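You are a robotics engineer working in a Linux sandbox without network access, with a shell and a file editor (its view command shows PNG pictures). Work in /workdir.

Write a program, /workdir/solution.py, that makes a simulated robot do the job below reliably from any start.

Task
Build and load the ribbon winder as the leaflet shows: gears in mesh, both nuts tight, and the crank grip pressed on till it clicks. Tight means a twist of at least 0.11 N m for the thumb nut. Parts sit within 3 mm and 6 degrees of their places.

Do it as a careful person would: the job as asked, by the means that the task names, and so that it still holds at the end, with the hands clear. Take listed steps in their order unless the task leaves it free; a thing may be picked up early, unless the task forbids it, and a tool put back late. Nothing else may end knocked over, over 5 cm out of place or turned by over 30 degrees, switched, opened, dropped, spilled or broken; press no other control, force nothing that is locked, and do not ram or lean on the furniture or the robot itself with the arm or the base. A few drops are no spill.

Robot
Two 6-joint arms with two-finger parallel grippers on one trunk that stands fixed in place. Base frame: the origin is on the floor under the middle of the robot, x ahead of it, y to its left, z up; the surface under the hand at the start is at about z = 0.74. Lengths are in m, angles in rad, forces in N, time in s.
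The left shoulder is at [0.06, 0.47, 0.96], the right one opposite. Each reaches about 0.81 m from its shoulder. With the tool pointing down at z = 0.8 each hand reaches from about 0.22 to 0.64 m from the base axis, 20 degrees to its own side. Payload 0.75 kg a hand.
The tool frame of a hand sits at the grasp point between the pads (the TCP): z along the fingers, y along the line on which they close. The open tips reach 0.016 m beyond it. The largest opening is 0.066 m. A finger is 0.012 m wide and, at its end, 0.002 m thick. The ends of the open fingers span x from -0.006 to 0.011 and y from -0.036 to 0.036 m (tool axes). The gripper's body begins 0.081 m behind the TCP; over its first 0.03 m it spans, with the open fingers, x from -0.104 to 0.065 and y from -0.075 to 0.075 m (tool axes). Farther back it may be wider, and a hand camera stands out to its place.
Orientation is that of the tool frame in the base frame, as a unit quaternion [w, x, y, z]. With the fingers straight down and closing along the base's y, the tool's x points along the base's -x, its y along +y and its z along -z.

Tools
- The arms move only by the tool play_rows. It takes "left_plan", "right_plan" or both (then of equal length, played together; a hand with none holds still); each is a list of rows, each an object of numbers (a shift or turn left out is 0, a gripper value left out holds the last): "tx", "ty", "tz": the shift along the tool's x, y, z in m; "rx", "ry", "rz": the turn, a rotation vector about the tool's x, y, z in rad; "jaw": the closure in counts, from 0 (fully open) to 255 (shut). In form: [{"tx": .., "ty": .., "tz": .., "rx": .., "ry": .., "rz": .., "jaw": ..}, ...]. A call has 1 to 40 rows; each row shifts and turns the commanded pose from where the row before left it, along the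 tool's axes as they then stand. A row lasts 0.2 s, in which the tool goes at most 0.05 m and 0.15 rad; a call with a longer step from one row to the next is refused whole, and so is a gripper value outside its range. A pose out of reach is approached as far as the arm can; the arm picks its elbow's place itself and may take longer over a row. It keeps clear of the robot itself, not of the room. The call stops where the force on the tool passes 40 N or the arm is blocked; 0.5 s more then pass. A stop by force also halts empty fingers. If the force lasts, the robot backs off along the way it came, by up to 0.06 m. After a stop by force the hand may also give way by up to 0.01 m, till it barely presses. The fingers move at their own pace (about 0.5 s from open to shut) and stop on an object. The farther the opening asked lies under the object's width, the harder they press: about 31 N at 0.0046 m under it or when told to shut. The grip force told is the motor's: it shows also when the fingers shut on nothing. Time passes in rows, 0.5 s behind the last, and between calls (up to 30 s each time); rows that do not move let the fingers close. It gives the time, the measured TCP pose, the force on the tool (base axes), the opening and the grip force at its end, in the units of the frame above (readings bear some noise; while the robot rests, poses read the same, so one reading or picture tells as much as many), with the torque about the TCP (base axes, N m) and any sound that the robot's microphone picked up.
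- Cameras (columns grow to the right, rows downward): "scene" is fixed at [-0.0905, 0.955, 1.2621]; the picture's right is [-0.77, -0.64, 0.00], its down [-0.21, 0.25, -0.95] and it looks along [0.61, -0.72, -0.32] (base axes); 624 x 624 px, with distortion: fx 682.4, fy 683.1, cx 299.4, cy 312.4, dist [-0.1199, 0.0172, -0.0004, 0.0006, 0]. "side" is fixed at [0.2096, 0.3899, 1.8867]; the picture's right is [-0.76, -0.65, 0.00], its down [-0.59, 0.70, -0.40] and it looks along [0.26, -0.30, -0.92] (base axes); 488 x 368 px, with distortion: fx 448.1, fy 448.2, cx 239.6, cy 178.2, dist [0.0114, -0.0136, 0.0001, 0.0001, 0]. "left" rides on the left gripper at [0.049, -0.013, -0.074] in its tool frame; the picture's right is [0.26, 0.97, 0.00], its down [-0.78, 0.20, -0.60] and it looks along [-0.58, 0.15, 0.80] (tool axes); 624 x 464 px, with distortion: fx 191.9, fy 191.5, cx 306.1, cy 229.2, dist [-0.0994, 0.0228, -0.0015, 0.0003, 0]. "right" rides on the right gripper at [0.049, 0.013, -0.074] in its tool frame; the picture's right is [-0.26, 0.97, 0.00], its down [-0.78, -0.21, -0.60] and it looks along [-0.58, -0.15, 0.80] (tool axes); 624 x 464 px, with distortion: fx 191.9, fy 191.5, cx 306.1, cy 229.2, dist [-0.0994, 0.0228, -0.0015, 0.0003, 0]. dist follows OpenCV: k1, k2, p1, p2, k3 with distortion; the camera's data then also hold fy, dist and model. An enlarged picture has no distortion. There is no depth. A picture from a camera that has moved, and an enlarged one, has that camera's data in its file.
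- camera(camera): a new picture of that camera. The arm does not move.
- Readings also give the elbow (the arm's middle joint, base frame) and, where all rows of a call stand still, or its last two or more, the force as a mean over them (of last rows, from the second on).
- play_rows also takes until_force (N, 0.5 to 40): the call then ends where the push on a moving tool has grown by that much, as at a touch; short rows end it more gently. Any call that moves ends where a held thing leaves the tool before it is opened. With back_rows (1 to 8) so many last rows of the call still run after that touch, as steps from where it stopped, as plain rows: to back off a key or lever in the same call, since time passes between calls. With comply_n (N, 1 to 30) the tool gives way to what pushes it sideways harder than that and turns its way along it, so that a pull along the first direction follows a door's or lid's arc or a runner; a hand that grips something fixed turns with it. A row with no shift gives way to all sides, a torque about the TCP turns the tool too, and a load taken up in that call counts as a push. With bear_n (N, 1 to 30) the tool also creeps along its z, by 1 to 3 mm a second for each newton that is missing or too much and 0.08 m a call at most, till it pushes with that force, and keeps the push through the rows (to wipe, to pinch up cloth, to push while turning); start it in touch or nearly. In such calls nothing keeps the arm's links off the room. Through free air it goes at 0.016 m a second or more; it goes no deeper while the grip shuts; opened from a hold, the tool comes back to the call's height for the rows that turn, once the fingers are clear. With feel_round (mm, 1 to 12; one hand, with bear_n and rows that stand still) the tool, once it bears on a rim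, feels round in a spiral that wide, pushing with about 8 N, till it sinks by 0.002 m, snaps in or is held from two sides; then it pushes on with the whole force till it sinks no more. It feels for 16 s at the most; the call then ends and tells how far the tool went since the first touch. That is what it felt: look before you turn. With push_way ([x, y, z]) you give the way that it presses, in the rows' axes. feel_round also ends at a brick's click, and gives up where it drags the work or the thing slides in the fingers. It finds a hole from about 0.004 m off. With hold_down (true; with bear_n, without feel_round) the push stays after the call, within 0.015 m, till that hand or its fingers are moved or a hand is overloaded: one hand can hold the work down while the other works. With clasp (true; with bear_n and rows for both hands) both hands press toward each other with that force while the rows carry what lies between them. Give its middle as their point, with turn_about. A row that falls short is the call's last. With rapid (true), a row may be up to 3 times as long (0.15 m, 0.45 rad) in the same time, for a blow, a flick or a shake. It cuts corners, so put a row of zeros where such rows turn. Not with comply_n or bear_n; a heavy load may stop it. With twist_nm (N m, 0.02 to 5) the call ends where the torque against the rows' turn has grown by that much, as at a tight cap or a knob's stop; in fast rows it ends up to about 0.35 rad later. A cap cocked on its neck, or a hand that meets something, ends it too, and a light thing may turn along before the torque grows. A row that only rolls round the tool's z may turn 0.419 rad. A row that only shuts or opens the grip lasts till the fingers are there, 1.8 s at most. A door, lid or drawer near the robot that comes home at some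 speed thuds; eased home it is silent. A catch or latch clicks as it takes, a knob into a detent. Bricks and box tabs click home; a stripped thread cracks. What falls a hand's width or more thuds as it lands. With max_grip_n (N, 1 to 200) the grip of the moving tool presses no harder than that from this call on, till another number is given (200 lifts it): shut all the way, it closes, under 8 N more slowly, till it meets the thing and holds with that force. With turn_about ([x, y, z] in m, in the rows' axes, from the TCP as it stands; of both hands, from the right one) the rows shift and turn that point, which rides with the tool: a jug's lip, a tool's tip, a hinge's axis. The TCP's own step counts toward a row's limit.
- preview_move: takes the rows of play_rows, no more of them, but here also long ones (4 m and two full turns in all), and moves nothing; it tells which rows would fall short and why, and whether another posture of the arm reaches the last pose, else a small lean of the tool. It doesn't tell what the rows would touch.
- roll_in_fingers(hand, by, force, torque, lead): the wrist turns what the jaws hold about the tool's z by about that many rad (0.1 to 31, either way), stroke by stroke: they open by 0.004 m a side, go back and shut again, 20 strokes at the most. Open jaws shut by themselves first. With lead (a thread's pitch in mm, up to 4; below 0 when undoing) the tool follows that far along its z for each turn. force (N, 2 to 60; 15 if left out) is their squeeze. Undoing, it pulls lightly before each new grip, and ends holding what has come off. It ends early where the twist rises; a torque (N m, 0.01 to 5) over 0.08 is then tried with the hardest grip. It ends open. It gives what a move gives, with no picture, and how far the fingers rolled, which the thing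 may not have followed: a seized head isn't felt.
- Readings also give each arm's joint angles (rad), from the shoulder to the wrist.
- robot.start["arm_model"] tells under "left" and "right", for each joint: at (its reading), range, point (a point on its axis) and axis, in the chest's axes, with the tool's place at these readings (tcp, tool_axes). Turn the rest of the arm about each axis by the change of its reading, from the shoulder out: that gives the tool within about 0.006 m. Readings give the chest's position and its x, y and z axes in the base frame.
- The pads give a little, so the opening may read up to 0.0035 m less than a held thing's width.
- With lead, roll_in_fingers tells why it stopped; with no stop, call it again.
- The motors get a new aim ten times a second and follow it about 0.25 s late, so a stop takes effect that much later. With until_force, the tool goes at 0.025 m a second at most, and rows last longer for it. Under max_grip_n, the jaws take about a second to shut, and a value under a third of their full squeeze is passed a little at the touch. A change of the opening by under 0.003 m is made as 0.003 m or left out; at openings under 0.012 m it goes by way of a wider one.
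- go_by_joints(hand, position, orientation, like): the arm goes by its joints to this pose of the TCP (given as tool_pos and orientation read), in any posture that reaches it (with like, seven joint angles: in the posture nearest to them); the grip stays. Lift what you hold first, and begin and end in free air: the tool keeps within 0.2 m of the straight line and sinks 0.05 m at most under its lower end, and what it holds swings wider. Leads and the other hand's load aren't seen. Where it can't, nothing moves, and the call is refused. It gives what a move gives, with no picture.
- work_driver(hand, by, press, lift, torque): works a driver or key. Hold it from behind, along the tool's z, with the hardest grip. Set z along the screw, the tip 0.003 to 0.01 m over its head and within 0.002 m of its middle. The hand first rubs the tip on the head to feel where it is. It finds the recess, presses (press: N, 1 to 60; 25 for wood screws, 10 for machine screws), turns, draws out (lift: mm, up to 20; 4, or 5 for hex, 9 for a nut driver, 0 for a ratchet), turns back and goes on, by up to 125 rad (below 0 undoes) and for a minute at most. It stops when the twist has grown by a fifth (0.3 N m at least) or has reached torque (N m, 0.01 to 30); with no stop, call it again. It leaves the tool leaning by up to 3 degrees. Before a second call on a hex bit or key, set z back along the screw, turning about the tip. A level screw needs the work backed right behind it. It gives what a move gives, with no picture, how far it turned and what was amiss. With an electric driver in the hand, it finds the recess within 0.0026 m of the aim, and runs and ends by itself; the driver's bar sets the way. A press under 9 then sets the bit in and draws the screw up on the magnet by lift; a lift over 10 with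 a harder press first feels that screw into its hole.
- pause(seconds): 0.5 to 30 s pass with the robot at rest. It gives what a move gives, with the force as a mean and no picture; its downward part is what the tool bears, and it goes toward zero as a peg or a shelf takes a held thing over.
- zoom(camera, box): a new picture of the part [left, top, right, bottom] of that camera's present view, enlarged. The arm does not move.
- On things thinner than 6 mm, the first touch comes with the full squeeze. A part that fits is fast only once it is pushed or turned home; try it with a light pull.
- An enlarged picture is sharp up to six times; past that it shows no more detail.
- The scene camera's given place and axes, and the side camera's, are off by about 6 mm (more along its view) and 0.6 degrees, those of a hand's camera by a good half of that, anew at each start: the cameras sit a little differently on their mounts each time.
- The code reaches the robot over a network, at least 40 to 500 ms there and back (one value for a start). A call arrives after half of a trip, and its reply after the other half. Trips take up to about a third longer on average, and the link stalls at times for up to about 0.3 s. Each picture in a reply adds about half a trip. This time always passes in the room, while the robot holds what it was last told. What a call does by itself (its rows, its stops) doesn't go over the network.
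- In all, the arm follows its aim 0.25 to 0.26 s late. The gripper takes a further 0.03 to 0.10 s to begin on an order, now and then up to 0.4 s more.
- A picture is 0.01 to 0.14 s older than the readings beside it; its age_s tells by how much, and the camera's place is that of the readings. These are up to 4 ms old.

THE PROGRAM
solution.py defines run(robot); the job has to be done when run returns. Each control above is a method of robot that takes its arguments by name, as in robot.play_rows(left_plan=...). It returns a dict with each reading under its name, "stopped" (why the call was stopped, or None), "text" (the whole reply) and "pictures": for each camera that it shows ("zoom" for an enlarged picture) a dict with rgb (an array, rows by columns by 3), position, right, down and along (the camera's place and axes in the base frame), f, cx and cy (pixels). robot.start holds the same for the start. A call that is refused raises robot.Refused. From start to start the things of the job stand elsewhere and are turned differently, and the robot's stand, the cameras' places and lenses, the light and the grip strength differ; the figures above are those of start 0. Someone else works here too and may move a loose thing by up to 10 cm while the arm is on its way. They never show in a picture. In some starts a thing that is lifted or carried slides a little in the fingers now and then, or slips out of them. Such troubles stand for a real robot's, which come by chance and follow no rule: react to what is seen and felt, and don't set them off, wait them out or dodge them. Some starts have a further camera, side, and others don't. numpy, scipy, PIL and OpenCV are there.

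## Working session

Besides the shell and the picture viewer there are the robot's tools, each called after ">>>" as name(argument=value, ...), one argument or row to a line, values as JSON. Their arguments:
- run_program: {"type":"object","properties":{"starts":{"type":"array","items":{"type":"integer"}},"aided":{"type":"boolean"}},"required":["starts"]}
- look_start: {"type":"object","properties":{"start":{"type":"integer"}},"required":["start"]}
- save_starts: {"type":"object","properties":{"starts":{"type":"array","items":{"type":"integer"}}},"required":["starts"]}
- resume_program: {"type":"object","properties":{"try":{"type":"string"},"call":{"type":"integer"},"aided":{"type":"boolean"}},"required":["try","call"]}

Start 0 reads:
time_s: 0.0
left_tool_pos: [0.3319, 0.7123, 1.0468]
left_orientation: [-0.014, 0.0, 1.0, -0.012]
left_wrist_force: [-0.2, -0.2, -0.5]
left_ft_torque: [0.0, 0.02, 0.04]
left_finger_gap: 0.066
left_gripper_force: 0.1
left_joint angles: [-0.728, 0.042, 0.0, 1.566, -0.002, 1.571, -0.728]
left_elbow: [0.114, 0.518, 1.2569]
right_tool_pos: [0.3084, -0.1736, 1.0628]
right_orientation: [-0.003, -0.001, 1.0, -0.004]
right_wrist_force: [0.3, -1.2, 0.5]
right_ft_torque: [-0.02, -0.03, 0.0]
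right_finger_gap: 0.066
right_gripper_force: 0.2
right_joint angles: [0.873, 0.099, 0.0, 1.438, 0.002, 1.616, 0.869]
right_elbow: [0.1171, -0.4019, 1.2528]
chest position: [-0.0001, 0.0, 0.9601]
chest axes: [[1.0, 0.0, 0.0], [0.0, 1.0, 0.0], [0.0, 0.0, 1.0]]
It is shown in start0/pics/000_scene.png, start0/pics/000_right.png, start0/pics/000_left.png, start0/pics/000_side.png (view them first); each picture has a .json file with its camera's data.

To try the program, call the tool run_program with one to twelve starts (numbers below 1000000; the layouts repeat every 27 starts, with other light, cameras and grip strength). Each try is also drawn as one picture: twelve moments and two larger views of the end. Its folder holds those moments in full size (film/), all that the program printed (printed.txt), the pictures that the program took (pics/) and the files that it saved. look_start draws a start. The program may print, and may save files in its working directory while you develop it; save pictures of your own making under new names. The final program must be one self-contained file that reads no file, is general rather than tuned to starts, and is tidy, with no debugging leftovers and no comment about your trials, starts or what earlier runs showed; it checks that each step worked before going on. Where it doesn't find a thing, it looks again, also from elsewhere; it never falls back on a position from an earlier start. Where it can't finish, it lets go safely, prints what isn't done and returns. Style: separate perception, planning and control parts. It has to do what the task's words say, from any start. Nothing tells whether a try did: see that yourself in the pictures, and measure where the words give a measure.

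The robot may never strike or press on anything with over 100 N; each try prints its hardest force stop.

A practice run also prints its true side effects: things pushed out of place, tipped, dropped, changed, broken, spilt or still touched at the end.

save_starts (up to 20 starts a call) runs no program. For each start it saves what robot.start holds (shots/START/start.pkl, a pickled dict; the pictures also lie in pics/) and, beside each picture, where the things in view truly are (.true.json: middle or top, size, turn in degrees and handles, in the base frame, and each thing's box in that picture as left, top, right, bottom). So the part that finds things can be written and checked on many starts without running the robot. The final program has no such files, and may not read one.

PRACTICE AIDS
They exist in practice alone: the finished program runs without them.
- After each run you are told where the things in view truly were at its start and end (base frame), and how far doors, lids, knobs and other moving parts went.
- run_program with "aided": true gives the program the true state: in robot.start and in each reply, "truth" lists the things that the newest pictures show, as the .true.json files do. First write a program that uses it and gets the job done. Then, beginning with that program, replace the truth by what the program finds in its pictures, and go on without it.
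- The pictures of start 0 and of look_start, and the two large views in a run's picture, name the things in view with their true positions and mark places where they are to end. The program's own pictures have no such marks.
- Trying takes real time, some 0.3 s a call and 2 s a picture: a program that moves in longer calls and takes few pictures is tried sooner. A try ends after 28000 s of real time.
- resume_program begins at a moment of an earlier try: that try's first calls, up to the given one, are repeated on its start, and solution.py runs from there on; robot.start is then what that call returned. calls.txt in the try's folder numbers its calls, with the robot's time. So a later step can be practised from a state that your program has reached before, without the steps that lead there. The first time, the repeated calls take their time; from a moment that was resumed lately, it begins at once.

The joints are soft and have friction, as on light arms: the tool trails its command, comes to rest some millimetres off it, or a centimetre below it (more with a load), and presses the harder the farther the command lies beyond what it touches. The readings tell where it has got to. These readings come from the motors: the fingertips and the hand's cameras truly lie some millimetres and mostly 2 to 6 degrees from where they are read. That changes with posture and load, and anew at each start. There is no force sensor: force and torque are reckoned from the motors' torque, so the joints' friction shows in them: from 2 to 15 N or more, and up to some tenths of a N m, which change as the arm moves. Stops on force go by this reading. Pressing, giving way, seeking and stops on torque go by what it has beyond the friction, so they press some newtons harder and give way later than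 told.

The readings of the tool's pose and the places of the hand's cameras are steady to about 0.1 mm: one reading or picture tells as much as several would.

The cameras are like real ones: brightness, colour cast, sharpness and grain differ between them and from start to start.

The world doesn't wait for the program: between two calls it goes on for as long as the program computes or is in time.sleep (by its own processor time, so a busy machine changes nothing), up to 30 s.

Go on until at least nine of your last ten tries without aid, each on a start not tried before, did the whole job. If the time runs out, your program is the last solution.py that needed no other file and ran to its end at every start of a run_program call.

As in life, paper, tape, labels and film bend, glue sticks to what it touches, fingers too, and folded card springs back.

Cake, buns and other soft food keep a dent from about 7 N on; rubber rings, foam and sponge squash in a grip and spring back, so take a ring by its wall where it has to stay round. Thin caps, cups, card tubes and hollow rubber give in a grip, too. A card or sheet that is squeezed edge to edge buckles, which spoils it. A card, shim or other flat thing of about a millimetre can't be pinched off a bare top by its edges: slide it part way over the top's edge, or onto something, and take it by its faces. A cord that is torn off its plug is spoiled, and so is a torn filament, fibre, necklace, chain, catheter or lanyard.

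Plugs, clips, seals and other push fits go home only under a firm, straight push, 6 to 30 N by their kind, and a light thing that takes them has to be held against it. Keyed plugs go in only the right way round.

```bash
cd /workdir; ls -laR . | head -60; nproc; free -g; python3 -c "import numpy, scipy, cv2, PIL; print(numpy.__version__, scipy.__version__, cv2.__version__, PIL.__version__)"; python3 --version; pip list 2>/dev/null
```

```text
.:
total 16
drwxr-xr-x  4 agent agent 4096 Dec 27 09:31 .
drwxr-xr-x 22 root  root  4096 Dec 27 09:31 ..
drwxr-xr-x  2 agent agent 4096 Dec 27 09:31 pics
drwxr-xr-x  3 agent agent 4096 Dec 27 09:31 start0

./pics:
total 8
drwxr-xr-x 2 agent agent 4096 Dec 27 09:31 .
drwxr-xr-x 4 agent agent 4096 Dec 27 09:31 ..

./start0:
total 12
drwxr-xr-x 3 agent agent 4096 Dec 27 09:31 .
drwxr-xr-x 4 agent agent 4096 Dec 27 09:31 ..
drwxr-xr-x 2 agent agent 4096 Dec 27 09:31 pics

./start0/pics:
total 1592
drwxr-xr-x 2 agent agent   4096 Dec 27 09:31 .
drwxr-xr-x 3 agent agent   4096 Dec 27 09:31 ..
-rw-r--r-- 1 agent agent    278 Jan  1  1970 000_left.json
-rw-r--r-- 1 agent agent 363139 Jan  1  1970 000_left.png
-rw-r--r-- 1 agent agent    278 Jan  1  1970 000_right.json
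-rw-r--r-- 1 agent agent 392669 Jan  1  1970 000_right.png
-rw-r--r-- 1 agent agent    278 Jan  1  1970 000_scene.json
-rw-r--r-- 1 agent agent 546834 Jan  1  1970 000_scene.png
-rw-r--r-- 1 agent agent    277 Jan  1  1970 000_side.json
-rw-r--r-- 1 agent agent 296026 Jan  1  1970 000_side.png
2
               total        used        free      shared  buff/cache   available
Mem:               3           0           3           0           0           3
Swap:              0           0           0
2.3.5 1.16.1 4.12.0 12.3.0
Python 3.13.15
```

View /workdir/start0/pics/000_scene.png

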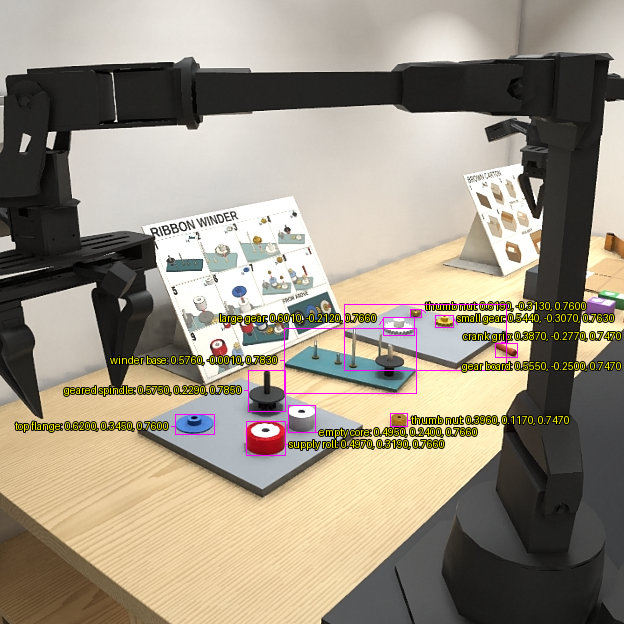

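View /workdir/start0/pics/000_right.png

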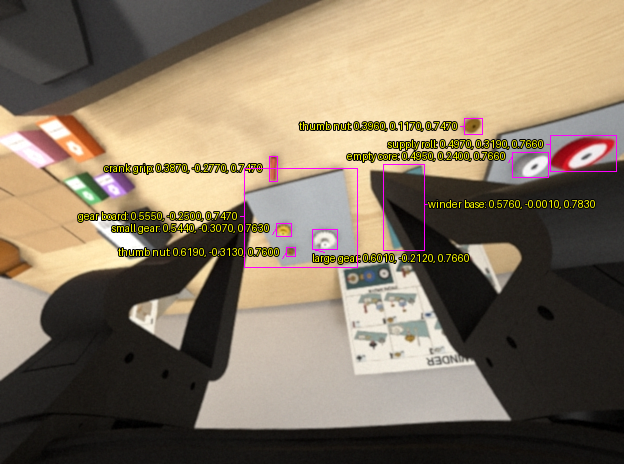

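View /workdir/start0/pics/000_left.png

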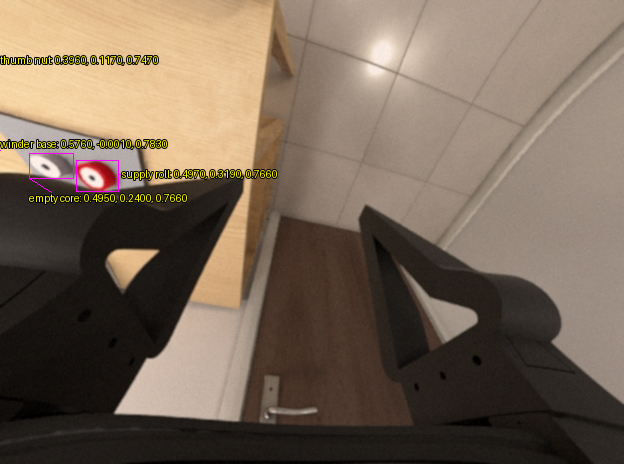

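View /workdir/start0/pics/000_side.png

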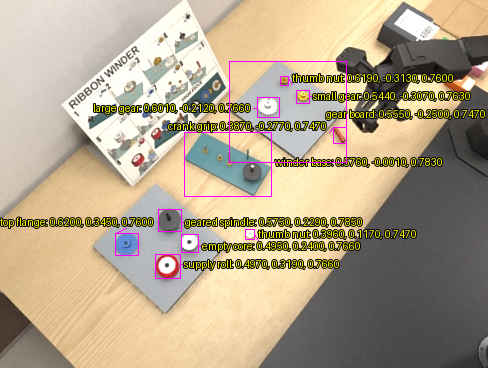

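>>> save_starts(
  starts=[0,1,2,3,4,5,6,7,8,9,10,11,12,13,14,15,16,17,18,19],
)

```text
shots/0: start.pkl, pics/000_scene.true.json, pics/000_right.true.json, pics/000_left.true.json, pics/000_side.true.json
shots/1: start.pkl, pics/000_scene.true.json, pics/000_right.true.json, pics/000_left.true.json, pics/000_side.true.json
shots/2: start.pkl, pics/000_scene.true.json, pics/000_right.true.json, pics/000_left.true.json, pics/000_side.true.json
shots/3: start.pkl, pics/000_scene.true.json, pics/000_right.true.json, pics/000_left.true.json, pics/000_side.true.json
shots/4: start.pkl, pics/000_scene.true.json, pics/000_right.true.json, pics/000_left.true.json, pics/000_side.true.json
shots/5: start.pkl, pics/000_scene.true.json, pics/000_right.true.json, pics/000_left.true.json, pics/000_side.true.json
shots/6: start.pkl, pics/000_scene.true.json, pics/000_right.true.json, pics/000_left.true.json, pics/000_side.true.json
shots/7: start.pkl, pics/000_scene.true.json, pics/000_right.true.json, pics/000_left.true.json, pics/000_side.true.json
shots/8: start.pkl, pics/000_scene.true.json, pics/000_right.true.json, pics/000_left.true.json, pics/000_side.true.json
shots/9: start.pkl, pics/000_scene.true.json, pics/000_right.true.json, pics/000_left.true.json, pics/000_side.true.json
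shots/10: start.pkl, pics/000_scene.true.json, pics/000_right.true.json, pics/000_left.true.json, pics/000_side.true.json
shots/11: start.pkl, pics/000_scene.true.json, pics/000_right.true.json, pics/000_left.true.json, pics/000_side.true.json
shots/12: start.pkl, pics/000_scene.true.json, pics/000_right.true.json, pics/000_left.true.json, pics/000_side.true.json
shots/13: start.pkl, pics/000_scene.true.json, pics/000_right.true.json, pics/000_left.true.json, pics/000_side.true.json
shots/14: start.pkl, pics/000_scene.true.json, pics/000_right.true.json, pics/000_left.true.json, pics/000_side.true.json
shots/15: start.pkl, pics/000_scene.true.json, pics/000_right.true.json, pics/000_left.true.json, pics/000_side.true.json
shots/16: start.pkl, pics/000_scene.true.json, pics/000_right.true.json, pics/000_left.true.json, pics/000_side.true.json
shots/17: start.pkl, pics/000_scene.true.json, pics/000_right.true.json, pics/000_left.true.json, pics/000_side.true.json
shots/18: start.pkl, pics/000_scene.true.json, pics/000_right.true.json, pics/000_left.true.json, pics/000_side.true.json
shots/19: start.pkl, pics/000_scene.true.json, pics/000_right.true.json, pics/000_left.true.json, pics/000_side.true.json
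```

```bash
cd /workdir; cat start0/pics/*.json; cat > solution.py <<'EOF'
import numpy as np
from PIL import Image
def run(robot):
    s = robot.start
    print({k:(v if k not in ('pictures',) else {c:{kk:(vv if kk!='rgb' else vv.shape) for kk,vv in p.items()} for c,p in v.items()}) for k,v in s.items()})
    print(dir(robot))
    for i,box in enumerate([[140,190,340,390],[140,200,250,310],[220,195,330,305],[150,280,260,390],[230,260,340,370],[280,300,420,440],[130,360,330,500],[350,290,530,380]]):
        r = robot.zoom(camera='scene', box=box)
        print(r['text'])
        Image.fromarray(r['pictures']['zoom']['rgb']).save(f'z{i}.png')
    for i,box in enumerate([[50,0,250,190],[175,125,280,205],[90,180,270,320],[225,55,355,165]]):
        r = robot.zoom(camera='side', box=box)
        Image.fromarray(r['pictures']['zoom']['rgb']).save(f's{i}.png')
EOF
```

```text
{"position": [0.2846, 0.7005, 1.1224], "right": [-0.2556, 0.9667, -0.0166], "down": [0.7927, 0.2194, 0.5687], "along": [0.5534, 0.1322, -0.8224], "f": 191.9, "cx": 306.1, "cy": 229.2, "fy": 191.5, "dist": [-0.0994, 0.0228, -0.0015, 0.0003, 0], "model": "radial", "age_s": 0.038}{"position": [0.2602, -0.1615, 1.1372], "right": [0.2546, 0.967, -0.0108], "down": [0.7808, -0.199, 0.5922], "along": [0.5705, -0.1591, -0.8057], "f": 191.9, "cx": 306.1, "cy": 229.2, "fy": 191.5, "dist": [-0.0994, 0.0228, -0.0015, 0.0003, 0], "model": "radial", "age_s": 0.047}{"position": [-0.0905, 0.955, 1.2621], "right": [-0.7657, -0.6432, 0.0], "down": [-0.2076, 0.2471, -0.9465], "along": [0.6088, -0.7247, -0.3227], "f": 682.4, "cx": 299.4, "cy": 312.4, "fy": 683.1, "dist": [-0.1199, 0.0172, -0.0004, 0.0006, 0], "model": "radial", "age_s": 0.037}{"position": [0.2096, 0.3899, 1.8867], "right": [-0.7633, -0.6461, 0.0], "down": [-0.5932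, 0.7008, -0.3962], "along": [0.2559, -0.3024, -0.9182], "f": 448.1, "cx": 239.6, "cy": 178.2, "fy": 448.2, "dist": [0.0114, -0.0136, 0.0001, 0.0001, 0], "model": "radial", "age_s": 0.049}
```

>>> run_program(
  starts=[0],
  aided=true,
)

```text
start 0: the program ran to its end; ended at 5 s after 12 calls; force stops 0; side effects: none; picture: runs/002_start0/film.png
truly, at the start (base frame, m): winder base middle [0.576, -0.001, 0.783], turned 11.0 degrees; large gear middle [0.601, -0.212, 0.766], turned -57.0 degrees; small gear middle [0.544, -0.307, 0.763], turned -166.0 degrees; geared spindle middle [0.575, 0.229, 0.785], turned 167.0 degrees; empty core middle [0.495, 0.24, 0.766], turned -90.0 degrees; top flange middle [0.62, 0.345, 0.76], turned -90.0 degrees; supply roll middle [0.497, 0.319, 0.766], turned 63.0 degrees; thumb nut middle [0.396, 0.117, 0.747], turned 170.0 degrees; thumb nut middle [0.619, -0.313, 0.76], turned -154.0 degrees; crank grip middle [0.387, -0.277, 0.747], turned -113.0 degrees; gear board middle [0.555, -0.25, 0.747], turned -90.0 degrees
truly, at the end (base frame, m): winder base middle [0.576, -0.001, 0.783], turned 11.0 degrees; large gear middle [0.601, -0.212, 0.766], turned -57.0 degrees; small gear middle [0.544, -0.307, 0.763], turned -166.0 degrees; geared spindle middle [0.575, 0.229, 0.785], turned 167.0 degrees; empty core middle [0.495, 0.24, 0.766], turned -90.0 degrees; top flange middle [0.62, 0.345, 0.76], turned -90.0 degrees; supply roll middle [0.497, 0.319, 0.766], turned 63.0 degrees; thumb nut middle [0.396, 0.117, 0.747], turned 170.0 degrees; thumb nut middle [0.619, -0.313, 0.76], turned -154.0 degrees; crank grip middle [0.387, -0.277, 0.747], turned -113.0 degrees; gear board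 middle [0.555, -0.25, 0.747], turned -90.0 degrees
 448.2, 'dist': array([ 0.0114, -0.0136,  0.0001,  0.0001,  0.    ]), 'model': 'radial', 'age_s': 0.049, 'rgb': (368, 488, 3)}}, 'arm_model': {'left': {'at': [-0.72728, 0.04136, 0.0, 1.56626, -0.0014, 1.57132, -0.72798], 'range': [[-3.05433, 3.05433], [-1.81514, 1.22173], [0.0, 0.0], [0.03491, 3.10669], [-3.05433, 3.05433], [-1.8326, 2.19911], [-3.05433, 3.05433]], 'point': [[0.06, 0.47, -0.0481], [0.06, 0.47, 0.0], [0.06, 0.47, 0.0], [0.1137, 0.5178, 0.2973], [0.263, 0.6507, 0.2899], [0.3376, 0.7171, 0.2862], [0.3346, 0.7147, 0.1816]], 'axis': [[0.0, 0.0, -1.0], [-0.6649, 0.7469, 0.0], [0.0, 0.0, 0.0], [-0.6649, 0.7469, 0.0], [-0.7464, -0.6644, 0.0368], [-0.6648, 0.747, 0.0015], [0.0289, 0.0238, 0.9993]], 'slides': [False, False, False, False, False, False, False], 'tcp': [0.332, 0.7124, 0.0866], 'tool_axes': [[-0.9996, 0.0002, 0.0281], [-0.0005, 0.9997, -0.0238], [-0.0281, -0.0238, -0.9993]]}, 'right': {'at': [0.87266, 0.09948, 0.0, 1.43798, 0.00105, 1.61583, 0.86987], 'range': [[-3.05433, 3.05433], [-1.81514, 1.22173], [0.0, 0.0], [0.03491, 3.10669], [-3.05433, 3.05433], [-1.8326, 2.19911], [-3.05433, 3.05433]], 'point': [[0.06, -0.47, -0.048], [0.06, -0.47, 0.0], [0.06, -0.47, 0.0], [0.1172, -0.4018, 0.2926], [0.2457, -0.2487, 0.2993], [0.31, -0.1721, 0.3026], [0.3091, -0.173, 0.1978]], 'axis': [[0.0, 0.0, 1.0], [-0.766, 0.6428, 0.0], [0.0, 0.0, 0.0], [-0.766, 0.6428, 0.0], [0.6424, 0.7656, 0.0333], [-0.7661, 0.6428, 0.0011], [-0.0083, -0.0082, -0.9999]], 'slides': [False, False, False, False, False, False, False], 'tcp': [0.3084, -0.1737, 0.1029], 'tool_axes': [[-1.0, -0.0021, 0.0075], [-0.0022, 1.0, -0.0082], [-0.0075, -0.0082, -0.9999]]}}}
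['Refused', '__class__', '__delattr__', '__dict__', '__dir__', '__doc__', '__eq__', '__firstlineno__', '__format__', '__ge__', '__getattr__', '__getattribute__', '__getstate__', '__gt__', '__hash__', '__init__', '__init_subclass__', '__le__', '__lt__', '__module__', '__ne__', '__new__', '__reduce__', '__reduce_ex__', '__repr__', '__setattr__', '__sizeof__', '__static_attributes__', '__str__', '__subclasshook__', '__weakref__', '_answer', '_n', 'start']
3.09 times; it has an f, cx and cy of its own
5.59 times; it has an f, cx and cy of its own
5.64 times; it has an f, cx and cy of its own
5.62 times; it has an f, cx and cy of its own
5.66 times; it has an f, cx and cy of its own
4.43 times; it has an f, cx and cy of its own
3.07 times; it has an f, cx and cy of its own
3.40 times; it has an f, cx and cy of its own
```

```bash
cd /workdir; ls -R runs/002_start0 | head -50; cat runs/002_start0/calls.txt; head -c 9000 runs/002_start0/printed.txt; cat shots/0/pics/000_side.true.json
```

```text
runs/002_start0:
calls.txt
film
film.png
pics
printed.txt
s0.png
s1.png
s2.png
s3.png
solution.py
z0.png
z1.png
z2.png
z3.png
z4.png
z5.png
z6.png
z7.png

runs/002_start0/film:
00_0s.png
01_0s.png
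02_0s.png
03_0s.png
04_0s.png
05_0s.png
06_5s.png
07_5s.png
08_5s.png
09_5s.png
10_5s.png
11_5s.png

runs/002_start0/pics:
000_left.json
000_left.png
000_right.json
000_right.png
000_scene.json
000_scene.png
000_side.json
000_side.png
001_zoom.json
001_zoom.png
002_zoom.json
002_zoom.png
003_zoom.json
003_zoom.png
004_zoom.json
1 0.1 s zoom
2 0.6 s zoom
3 1.0 s zoom
4 1.4 s zoom
5 1.9 s zoom
6 2.2 s zoom
7 2.7 s zoom
8 3.1 s zoom
9 3.5 s zoom
10 3.8 s zoom
11 4.2 s zoom
12 4.5 s zoom
{'stopped': None, 'text': 'time_s: 0.0\nleft_tool_pos: [0.3319, 0.7123, 1.0468]\nleft_orientation: [-0.014, 0.0, 1.0, -0.012]\nleft_wrist_force: [-0.2, -0.2, -0.5]\nleft_ft_torque: [0.0, 0.02, 0.04]\nleft_finger_gap: 0.066\nleft_gripper_force: 0.1\nleft_joint angles: [-0.728, 0.042, 0.0, 1.566, -0.002, 1.571, -0.728]\nleft_elbow: [0.114, 0.518, 1.2569]\nright_tool_pos: [0.3084, -0.1736, 1.0628]\nright_orientation: [-0.003, -0.001, 1.0, -0.004]\nright_wrist_force: [0.3, -1.2, 0.5]\nright_ft_torque: [-0.02, -0.03, 0.0]\nright_finger_gap: 0.066\nright_gripper_force: 0.2\nright_joint angles: [0.873, 0.099, 0.0, 1.438, 0.002, 1.616, 0.869]\nright_elbow: [0.1171, -0.4019, 1.2528]\nchest position: [-0.0001, 0.0, 0.9601]\nchest axes: [[1.0, 0.0, 0.0], [0.0, 1.0, 0.0], [0.0, 0.0, 1.0]]', 'time_s': 0.0, 'left_tool_pos': [0.3319, 0.7123, 1.0468], 'left_orientation': [-0.014, 0.0, 1.0, -0.012], 'left_wrist_force': [-0.2, -0.2, -0.5], 'left_ft_torque': [0.0, 0.02, 0.04], 'left_finger_gap': 0.066, 'left_gripper_force': 0.1, 'left_joint angles': [-0.728, 0.042, 0.0, 1.566, -0.002, 1.571, -0.728], 'left_elbow': [0.114, 0.518, 1.2569], 'right_tool_pos': [0.3084, -0.1736, 1.0628], 'right_orientation': [-0.003, -0.001, 1.0, -0.004], 'right_wrist_force': [0.3, -1.2, 0.5], 'right_ft_torque': [-0.02, -0.03, 0.0],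 'right_finger_gap': 0.066, 'right_gripper_force': 0.2, 'right_joint angles': [0.873, 0.099, 0.0, 1.438, 0.002, 1.616, 0.869], 'right_elbow': [0.1171, -0.4019, 1.2528], 'chest position': [-0.0001, 0.0, 0.9601], 'chest axes': [[1.0, 0.0, 0.0], [0.0, 1.0, 0.0], [0.0, 0.0, 1.0]], 'truth': [{'name': 'winder base', 'centre': [0.576, -0.001, 0.783], 'size': [0.225, 0.1, 0.085], 'yaw': 11.0, 'tilt': 0, 'foot_top_z': [0.74, 0.825]}, {'name': 'large gear', 'centre': [0.601, -0.212, 0.766], 'size': [0.064, 0.064, 0.024], 'yaw': -57.0, 'tilt': 0, 'foot_top_z': [0.754, 0.778]}, {'name': 'small gear', 'centre': [0.544, -0.307, 0.763], 'size': [0.039, 0.039, 0.018], 'yaw': -166.0, 'tilt': 0, 'foot_top_z': [0.754, 0.772]}, {'name': 'geared spindle', 'centre': [0.575, 0.229, 0.785], 'size': [0.057, 0.057, 0.063], 'yaw': 167.0, 'tilt': 0, 'foot_top_z': [0.754, 0.817]}, {'name': 'empty core', 'centre': [0.495, 0.24, 0.766], 'size': [0.04, 0.04, 0.025], 'yaw': -90.0, 'tilt': 0, 'foot_top_z': [0.754, 0.779]}, {'name': 'top flange', 'centre': [0.62, 0.345, 0.76], 'size': [0.057, 0.057, 0.012], 'yaw': -90.0, 'tilt': 0, 'foot_top_z': [0.754, 0.766]}, {'name': 'supply roll', 'centre': [0.497, 0.319, 0.766], 'size': [0.057, 0.057, 0.025], 'yaw': 63.0, 'tilt': 0, 'foot_top_z': [0.754, 0.779]}, {'name': 'thumb nut', 'centre': [0.396, 0.117, 0.747], 'size': [0.025, 0.025, 0.013], 'yaw': 170.0, 'tilt': 0, 'foot_top_z': [0.74, 0.753]}, {'name': 'thumb nut', 'centre': [0.619, -0.313, 0.76], 'size': [0.025, 0.025, 0.013], 'yaw': -154.0, 'tilt': 0, 'foot_top_z': [0.754, 0.767]}, {'name': 'crank grip', 'centre': [0.387, -0.277, 0.747], 'size': [0.015, 0.015, 0.05], 'yaw': -113.0, 'tilt': 89, 'foot_top_z': [0.738, 0.756]}, {'name': 'gear board', 'centre': [0.555, -0.25, 0.747], 'size': [0.23, 0.26, 0.014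], 'yaw': -90.0, 'tilt': 0, 'foot_top_z': [0.74, 0.754]}], 'pictures': {'scene': {'position': array([-0.0905,  0.955 ,  1.2621]), 'right': array([-0.7657, -0.6432,  0.    ]), 'down': array([-0.2076,  0.2471, -0.9465]), 'along': array([ 0.6088, -0.7247, -0.3227]), 'f': 682.4, 'cx': 299.4, 'cy': 312.4, 'fy': 683.1, 'dist': array([-0.1199,  0.0172, -0.0004,  0.0006,  0.    ]), 'model': 'radial', 'age_s': 0.037, 'rgb': (624, 624, 3)}, 'right': {'position': array([ 0.2602, -0.1615,  1.1372]), 'right': array([ 0.2546,  0.967 , -0.0108]), 'down': array([ 0.7808, -0.199 ,  0.5922]), 'along': array([ 0.5705, -0.1591, -0.8057]), 'f': 191.9, 'cx': 306.1, 'cy': 229.2, 'fy': 191.5, 'dist': array([-0.0994,  0.0228, -0.0015,  0.0003,  0.    ]), 'model': 'radial', 'age_s': 0.047, 'rgb': (464, 624, 3)}, 'left': {'position': array([0.2846, 0.7005, 1.1224]), 'right': array([-0.2556,  0.9667, -0.0166]), 'down': array([0.7927, 0.2194, 0.5687]), 'along': array([ 0.5534,  0.1322, -0.8224]), 'f': 191.9, 'cx': 306.1, 'cy': 229.2, 'fy': 191.5, 'dist': array([-0.0994,  0.0228, -0.0015,  0.0003,  0.    ]), 'model': 'radial', 'age_s': 0.038, 'rgb': (464, 624, 3)}, 'side': {'position': array([0.2096, 0.3899, 1.8867]), 'right': array([-0.7633, -0.6461,  0.    ]), 'down': array([-0.5932,  0.7008, -0.3962]), 'along': array([ 0.2559, -0.3024, -0.9182]), 'f': 448.1, 'cx': 239.6, 'cy': 178.2, 'fy': 448.2, 'dist': array([ 0.0114, -0.0136,  0.0001,  0.0001,  0.    ]), 'model': 'radial', 'age_s': 0.049, 'rgb': (368, 488, 3)}}, 'arm_model': {'left': {'at': [-0.72728, 0.04136, 0.0, 1.56626, -0.0014, 1.57132, -0.72798], 'range': [[-3.05433, 3.05433], [-1.81514, 1.22173], [0.0, 0.0], [0.03491, 3.10669], [-3.05433, 3.05433], [-1.8326, 2.19911], [-3.05433, 3.05433]], 'point': [[0.06, 0.47, -0.0481], [0.06, 0.47, 0.0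], [0.06, 0.47, 0.0], [0.1137, 0.5178, 0.2973], [0.263, 0.6507, 0.2899], [0.3376, 0.7171, 0.2862], [0.3346, 0.7147, 0.1816]], 'axis': [[0.0, 0.0, -1.0], [-0.6649, 0.7469, 0.0], [0.0, 0.0, 0.0], [-0.6649, 0.7469, 0.0], [-0.7464, -0.6644, 0.0368], [-0.6648, 0.747, 0.0015], [0.0289, 0.0238, 0.9993]], 'slides': [False, False, False, False, False, False, False], 'tcp': [0.332, 0.7124, 0.0866], 'tool_axes': [[-0.9996, 0.0002, 0.0281], [-0.0005, 0.9997, -0.0238], [-0.0281, -0.0238, -0.9993]]}, 'right': {'at': [0.87266, 0.09948, 0.0, 1.43798, 0.00105, 1.61583, 0.86987], 'range': [[-3.05433, 3.05433], [-1.81514, 1.22173], [0.0, 0.0], [0.03491, 3.10669], [-3.05433, 3.05433], [-1.8326, 2.19911], [-3.05433, 3.05433]], 'point': [[0.06, -0.47, -0.048], [0.06, -0.47, 0.0], [0.06, -0.47, 0.0], [0.1172, -0.4018, 0.2926], [0.2457, -0.2487, 0.2993], [0.31, -0.1721, 0.3026], [0.3091, -0.173, 0.1978]], 'axis': [[0.0, 0.0, 1.0], [-0.766, 0.6428, 0.0], [0.0, 0.0, 0.0], [-0.766, 0.6428, 0.0], [0.6424, 0.7656, 0.0333], [-0.7661, 0.6428, 0.0011], [-0.0083, -0.0082, -0.9999]], 'slides': [False, False, False, False, False, False, False], 'tcp': [0.3084, -0.1737, 0.1029], 'tool_axes': [[-1.0, -0.0021, 0.0075], [-0.0022, 1.0, -0.0082], [-0.0075, -0.0082, -0.9999]]}}}
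['Refused', '__class__', '__delattr__', '__dict__', '__dir__', '__doc__', '__eq__', '__firstlineno__', '__format__', '__ge__', '__getattr__', '__getattribute__', '__getstate__', '__gt__', '__hash__', '__init__', '__init_subclass__', '__le__', '__lt__', '__module__', '__ne__', '__new__', '__reduce__', '__reduce_ex__', '__repr__', '__setattr__', '__sizeof__', '__static_attributes__', '__str__', '__subclasshook__', '__weakref__', '_answer', '_n', 'start']
3.09 times; it has an f, cx and cy of its own
5.59 times; it has an f, cx and cy of its own
5.64 times; it has an f, cx and cy of its own
5.62 times; it has an f, cx and cy of its own
5.66 times; it has an f, cx and cy of its own
4.43 times; it has an f, cx and cy of its own
3.07 times; it has an f, cx and cy of its own
3.40 times; it has an f, cx and cy of its own
{"time_s": 0.0, "things": [{"name": "winder base", "centre": [0.576, -0.001, 0.783], "size": [0.225, 0.1, 0.085], "yaw": 11.0, "tilt": 0, "foot_top_z": [0.74, 0.825], "box": [184, 132, 271, 196]}, {"name": "large gear", "centre": [0.601, -0.212, 0.766], "size": [0.064, 0.064, 0.024], "yaw": -57.0, "tilt": 0, "foot_top_z": [0.754, 0.778], "box": [257, 97, 279, 117]}, {"name": "small gear", "centre": [0.544, -0.307, 0.763], "size": [0.039, 0.039, 0.018], "yaw": -166.0, "tilt": 0, "foot_top_z": [0.754, 0.772], "box": [296, 90, 309, 103]}, {"name": "geared spindle", "centre": [0.575, 0.229, 0.785], "size": [0.057, 0.057, 0.063], "yaw": 167.0, "tilt": 0, "foot_top_z": [0.754, 0.817], "box": [158, 209, 181, 231]}, {"name": "empty core", "centre": [0.495, 0.24, 0.766], "size": [0.04, 0.04, 0.025], "yaw": -90.0, "tilt": 0, "foot_top_z": [0.754, 0.779], "box": [181, 234, 198, 252]}, {"name": "top flange", "centre": [0.62, 0.345, 0.76], "size": [0.057, 0.057, 0.012], "yaw":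 -90.0, "tilt": 0, "foot_top_z": [0.754, 0.766], "box": [115, 233, 138, 255]}, {"name": "supply roll", "centre": [0.497, 0.319, 0.766], "size": [0.057, 0.057, 0.025], "yaw": 63.0, "tilt": 0, "foot_top_z": [0.754, 0.779], "box": [155, 254, 180, 278]}, {"name": "thumb nut", "centre": [0.396, 0.117, 0.747], "size": [0.025, 0.025, 0.013], "yaw": 170.0, "tilt": 0, "foot_top_z": [0.74, 0.753], "box": [245, 229, 254, 239]}, {"name": "thumb nut", "centre": [0.619, -0.313, 0.76], "size": [0.025, 0.025, 0.013], "yaw": -154.0, "tilt": 0, "foot_top_z": [0.754, 0.767], "box": [280, 76, 288, 85]}, {"name": "crank grip", "centre": [0.387, -0.277, 0.747], "size": [0.015, 0.015, 0.05], "yaw": -113.0, "tilt": 89, "foot_top_z": [0.738, 0.756], "box": [333, 127, 346, 143]}, {"name": "gear board", "centre": [0.555, -0.25, 0.747], "size": [0.23, 0.26, 0.014], "yaw": -90.0, "tilt": 0, "foot_top_z": [0.74, 0.754], "box": [229, 61, 346, 162]}]}
```

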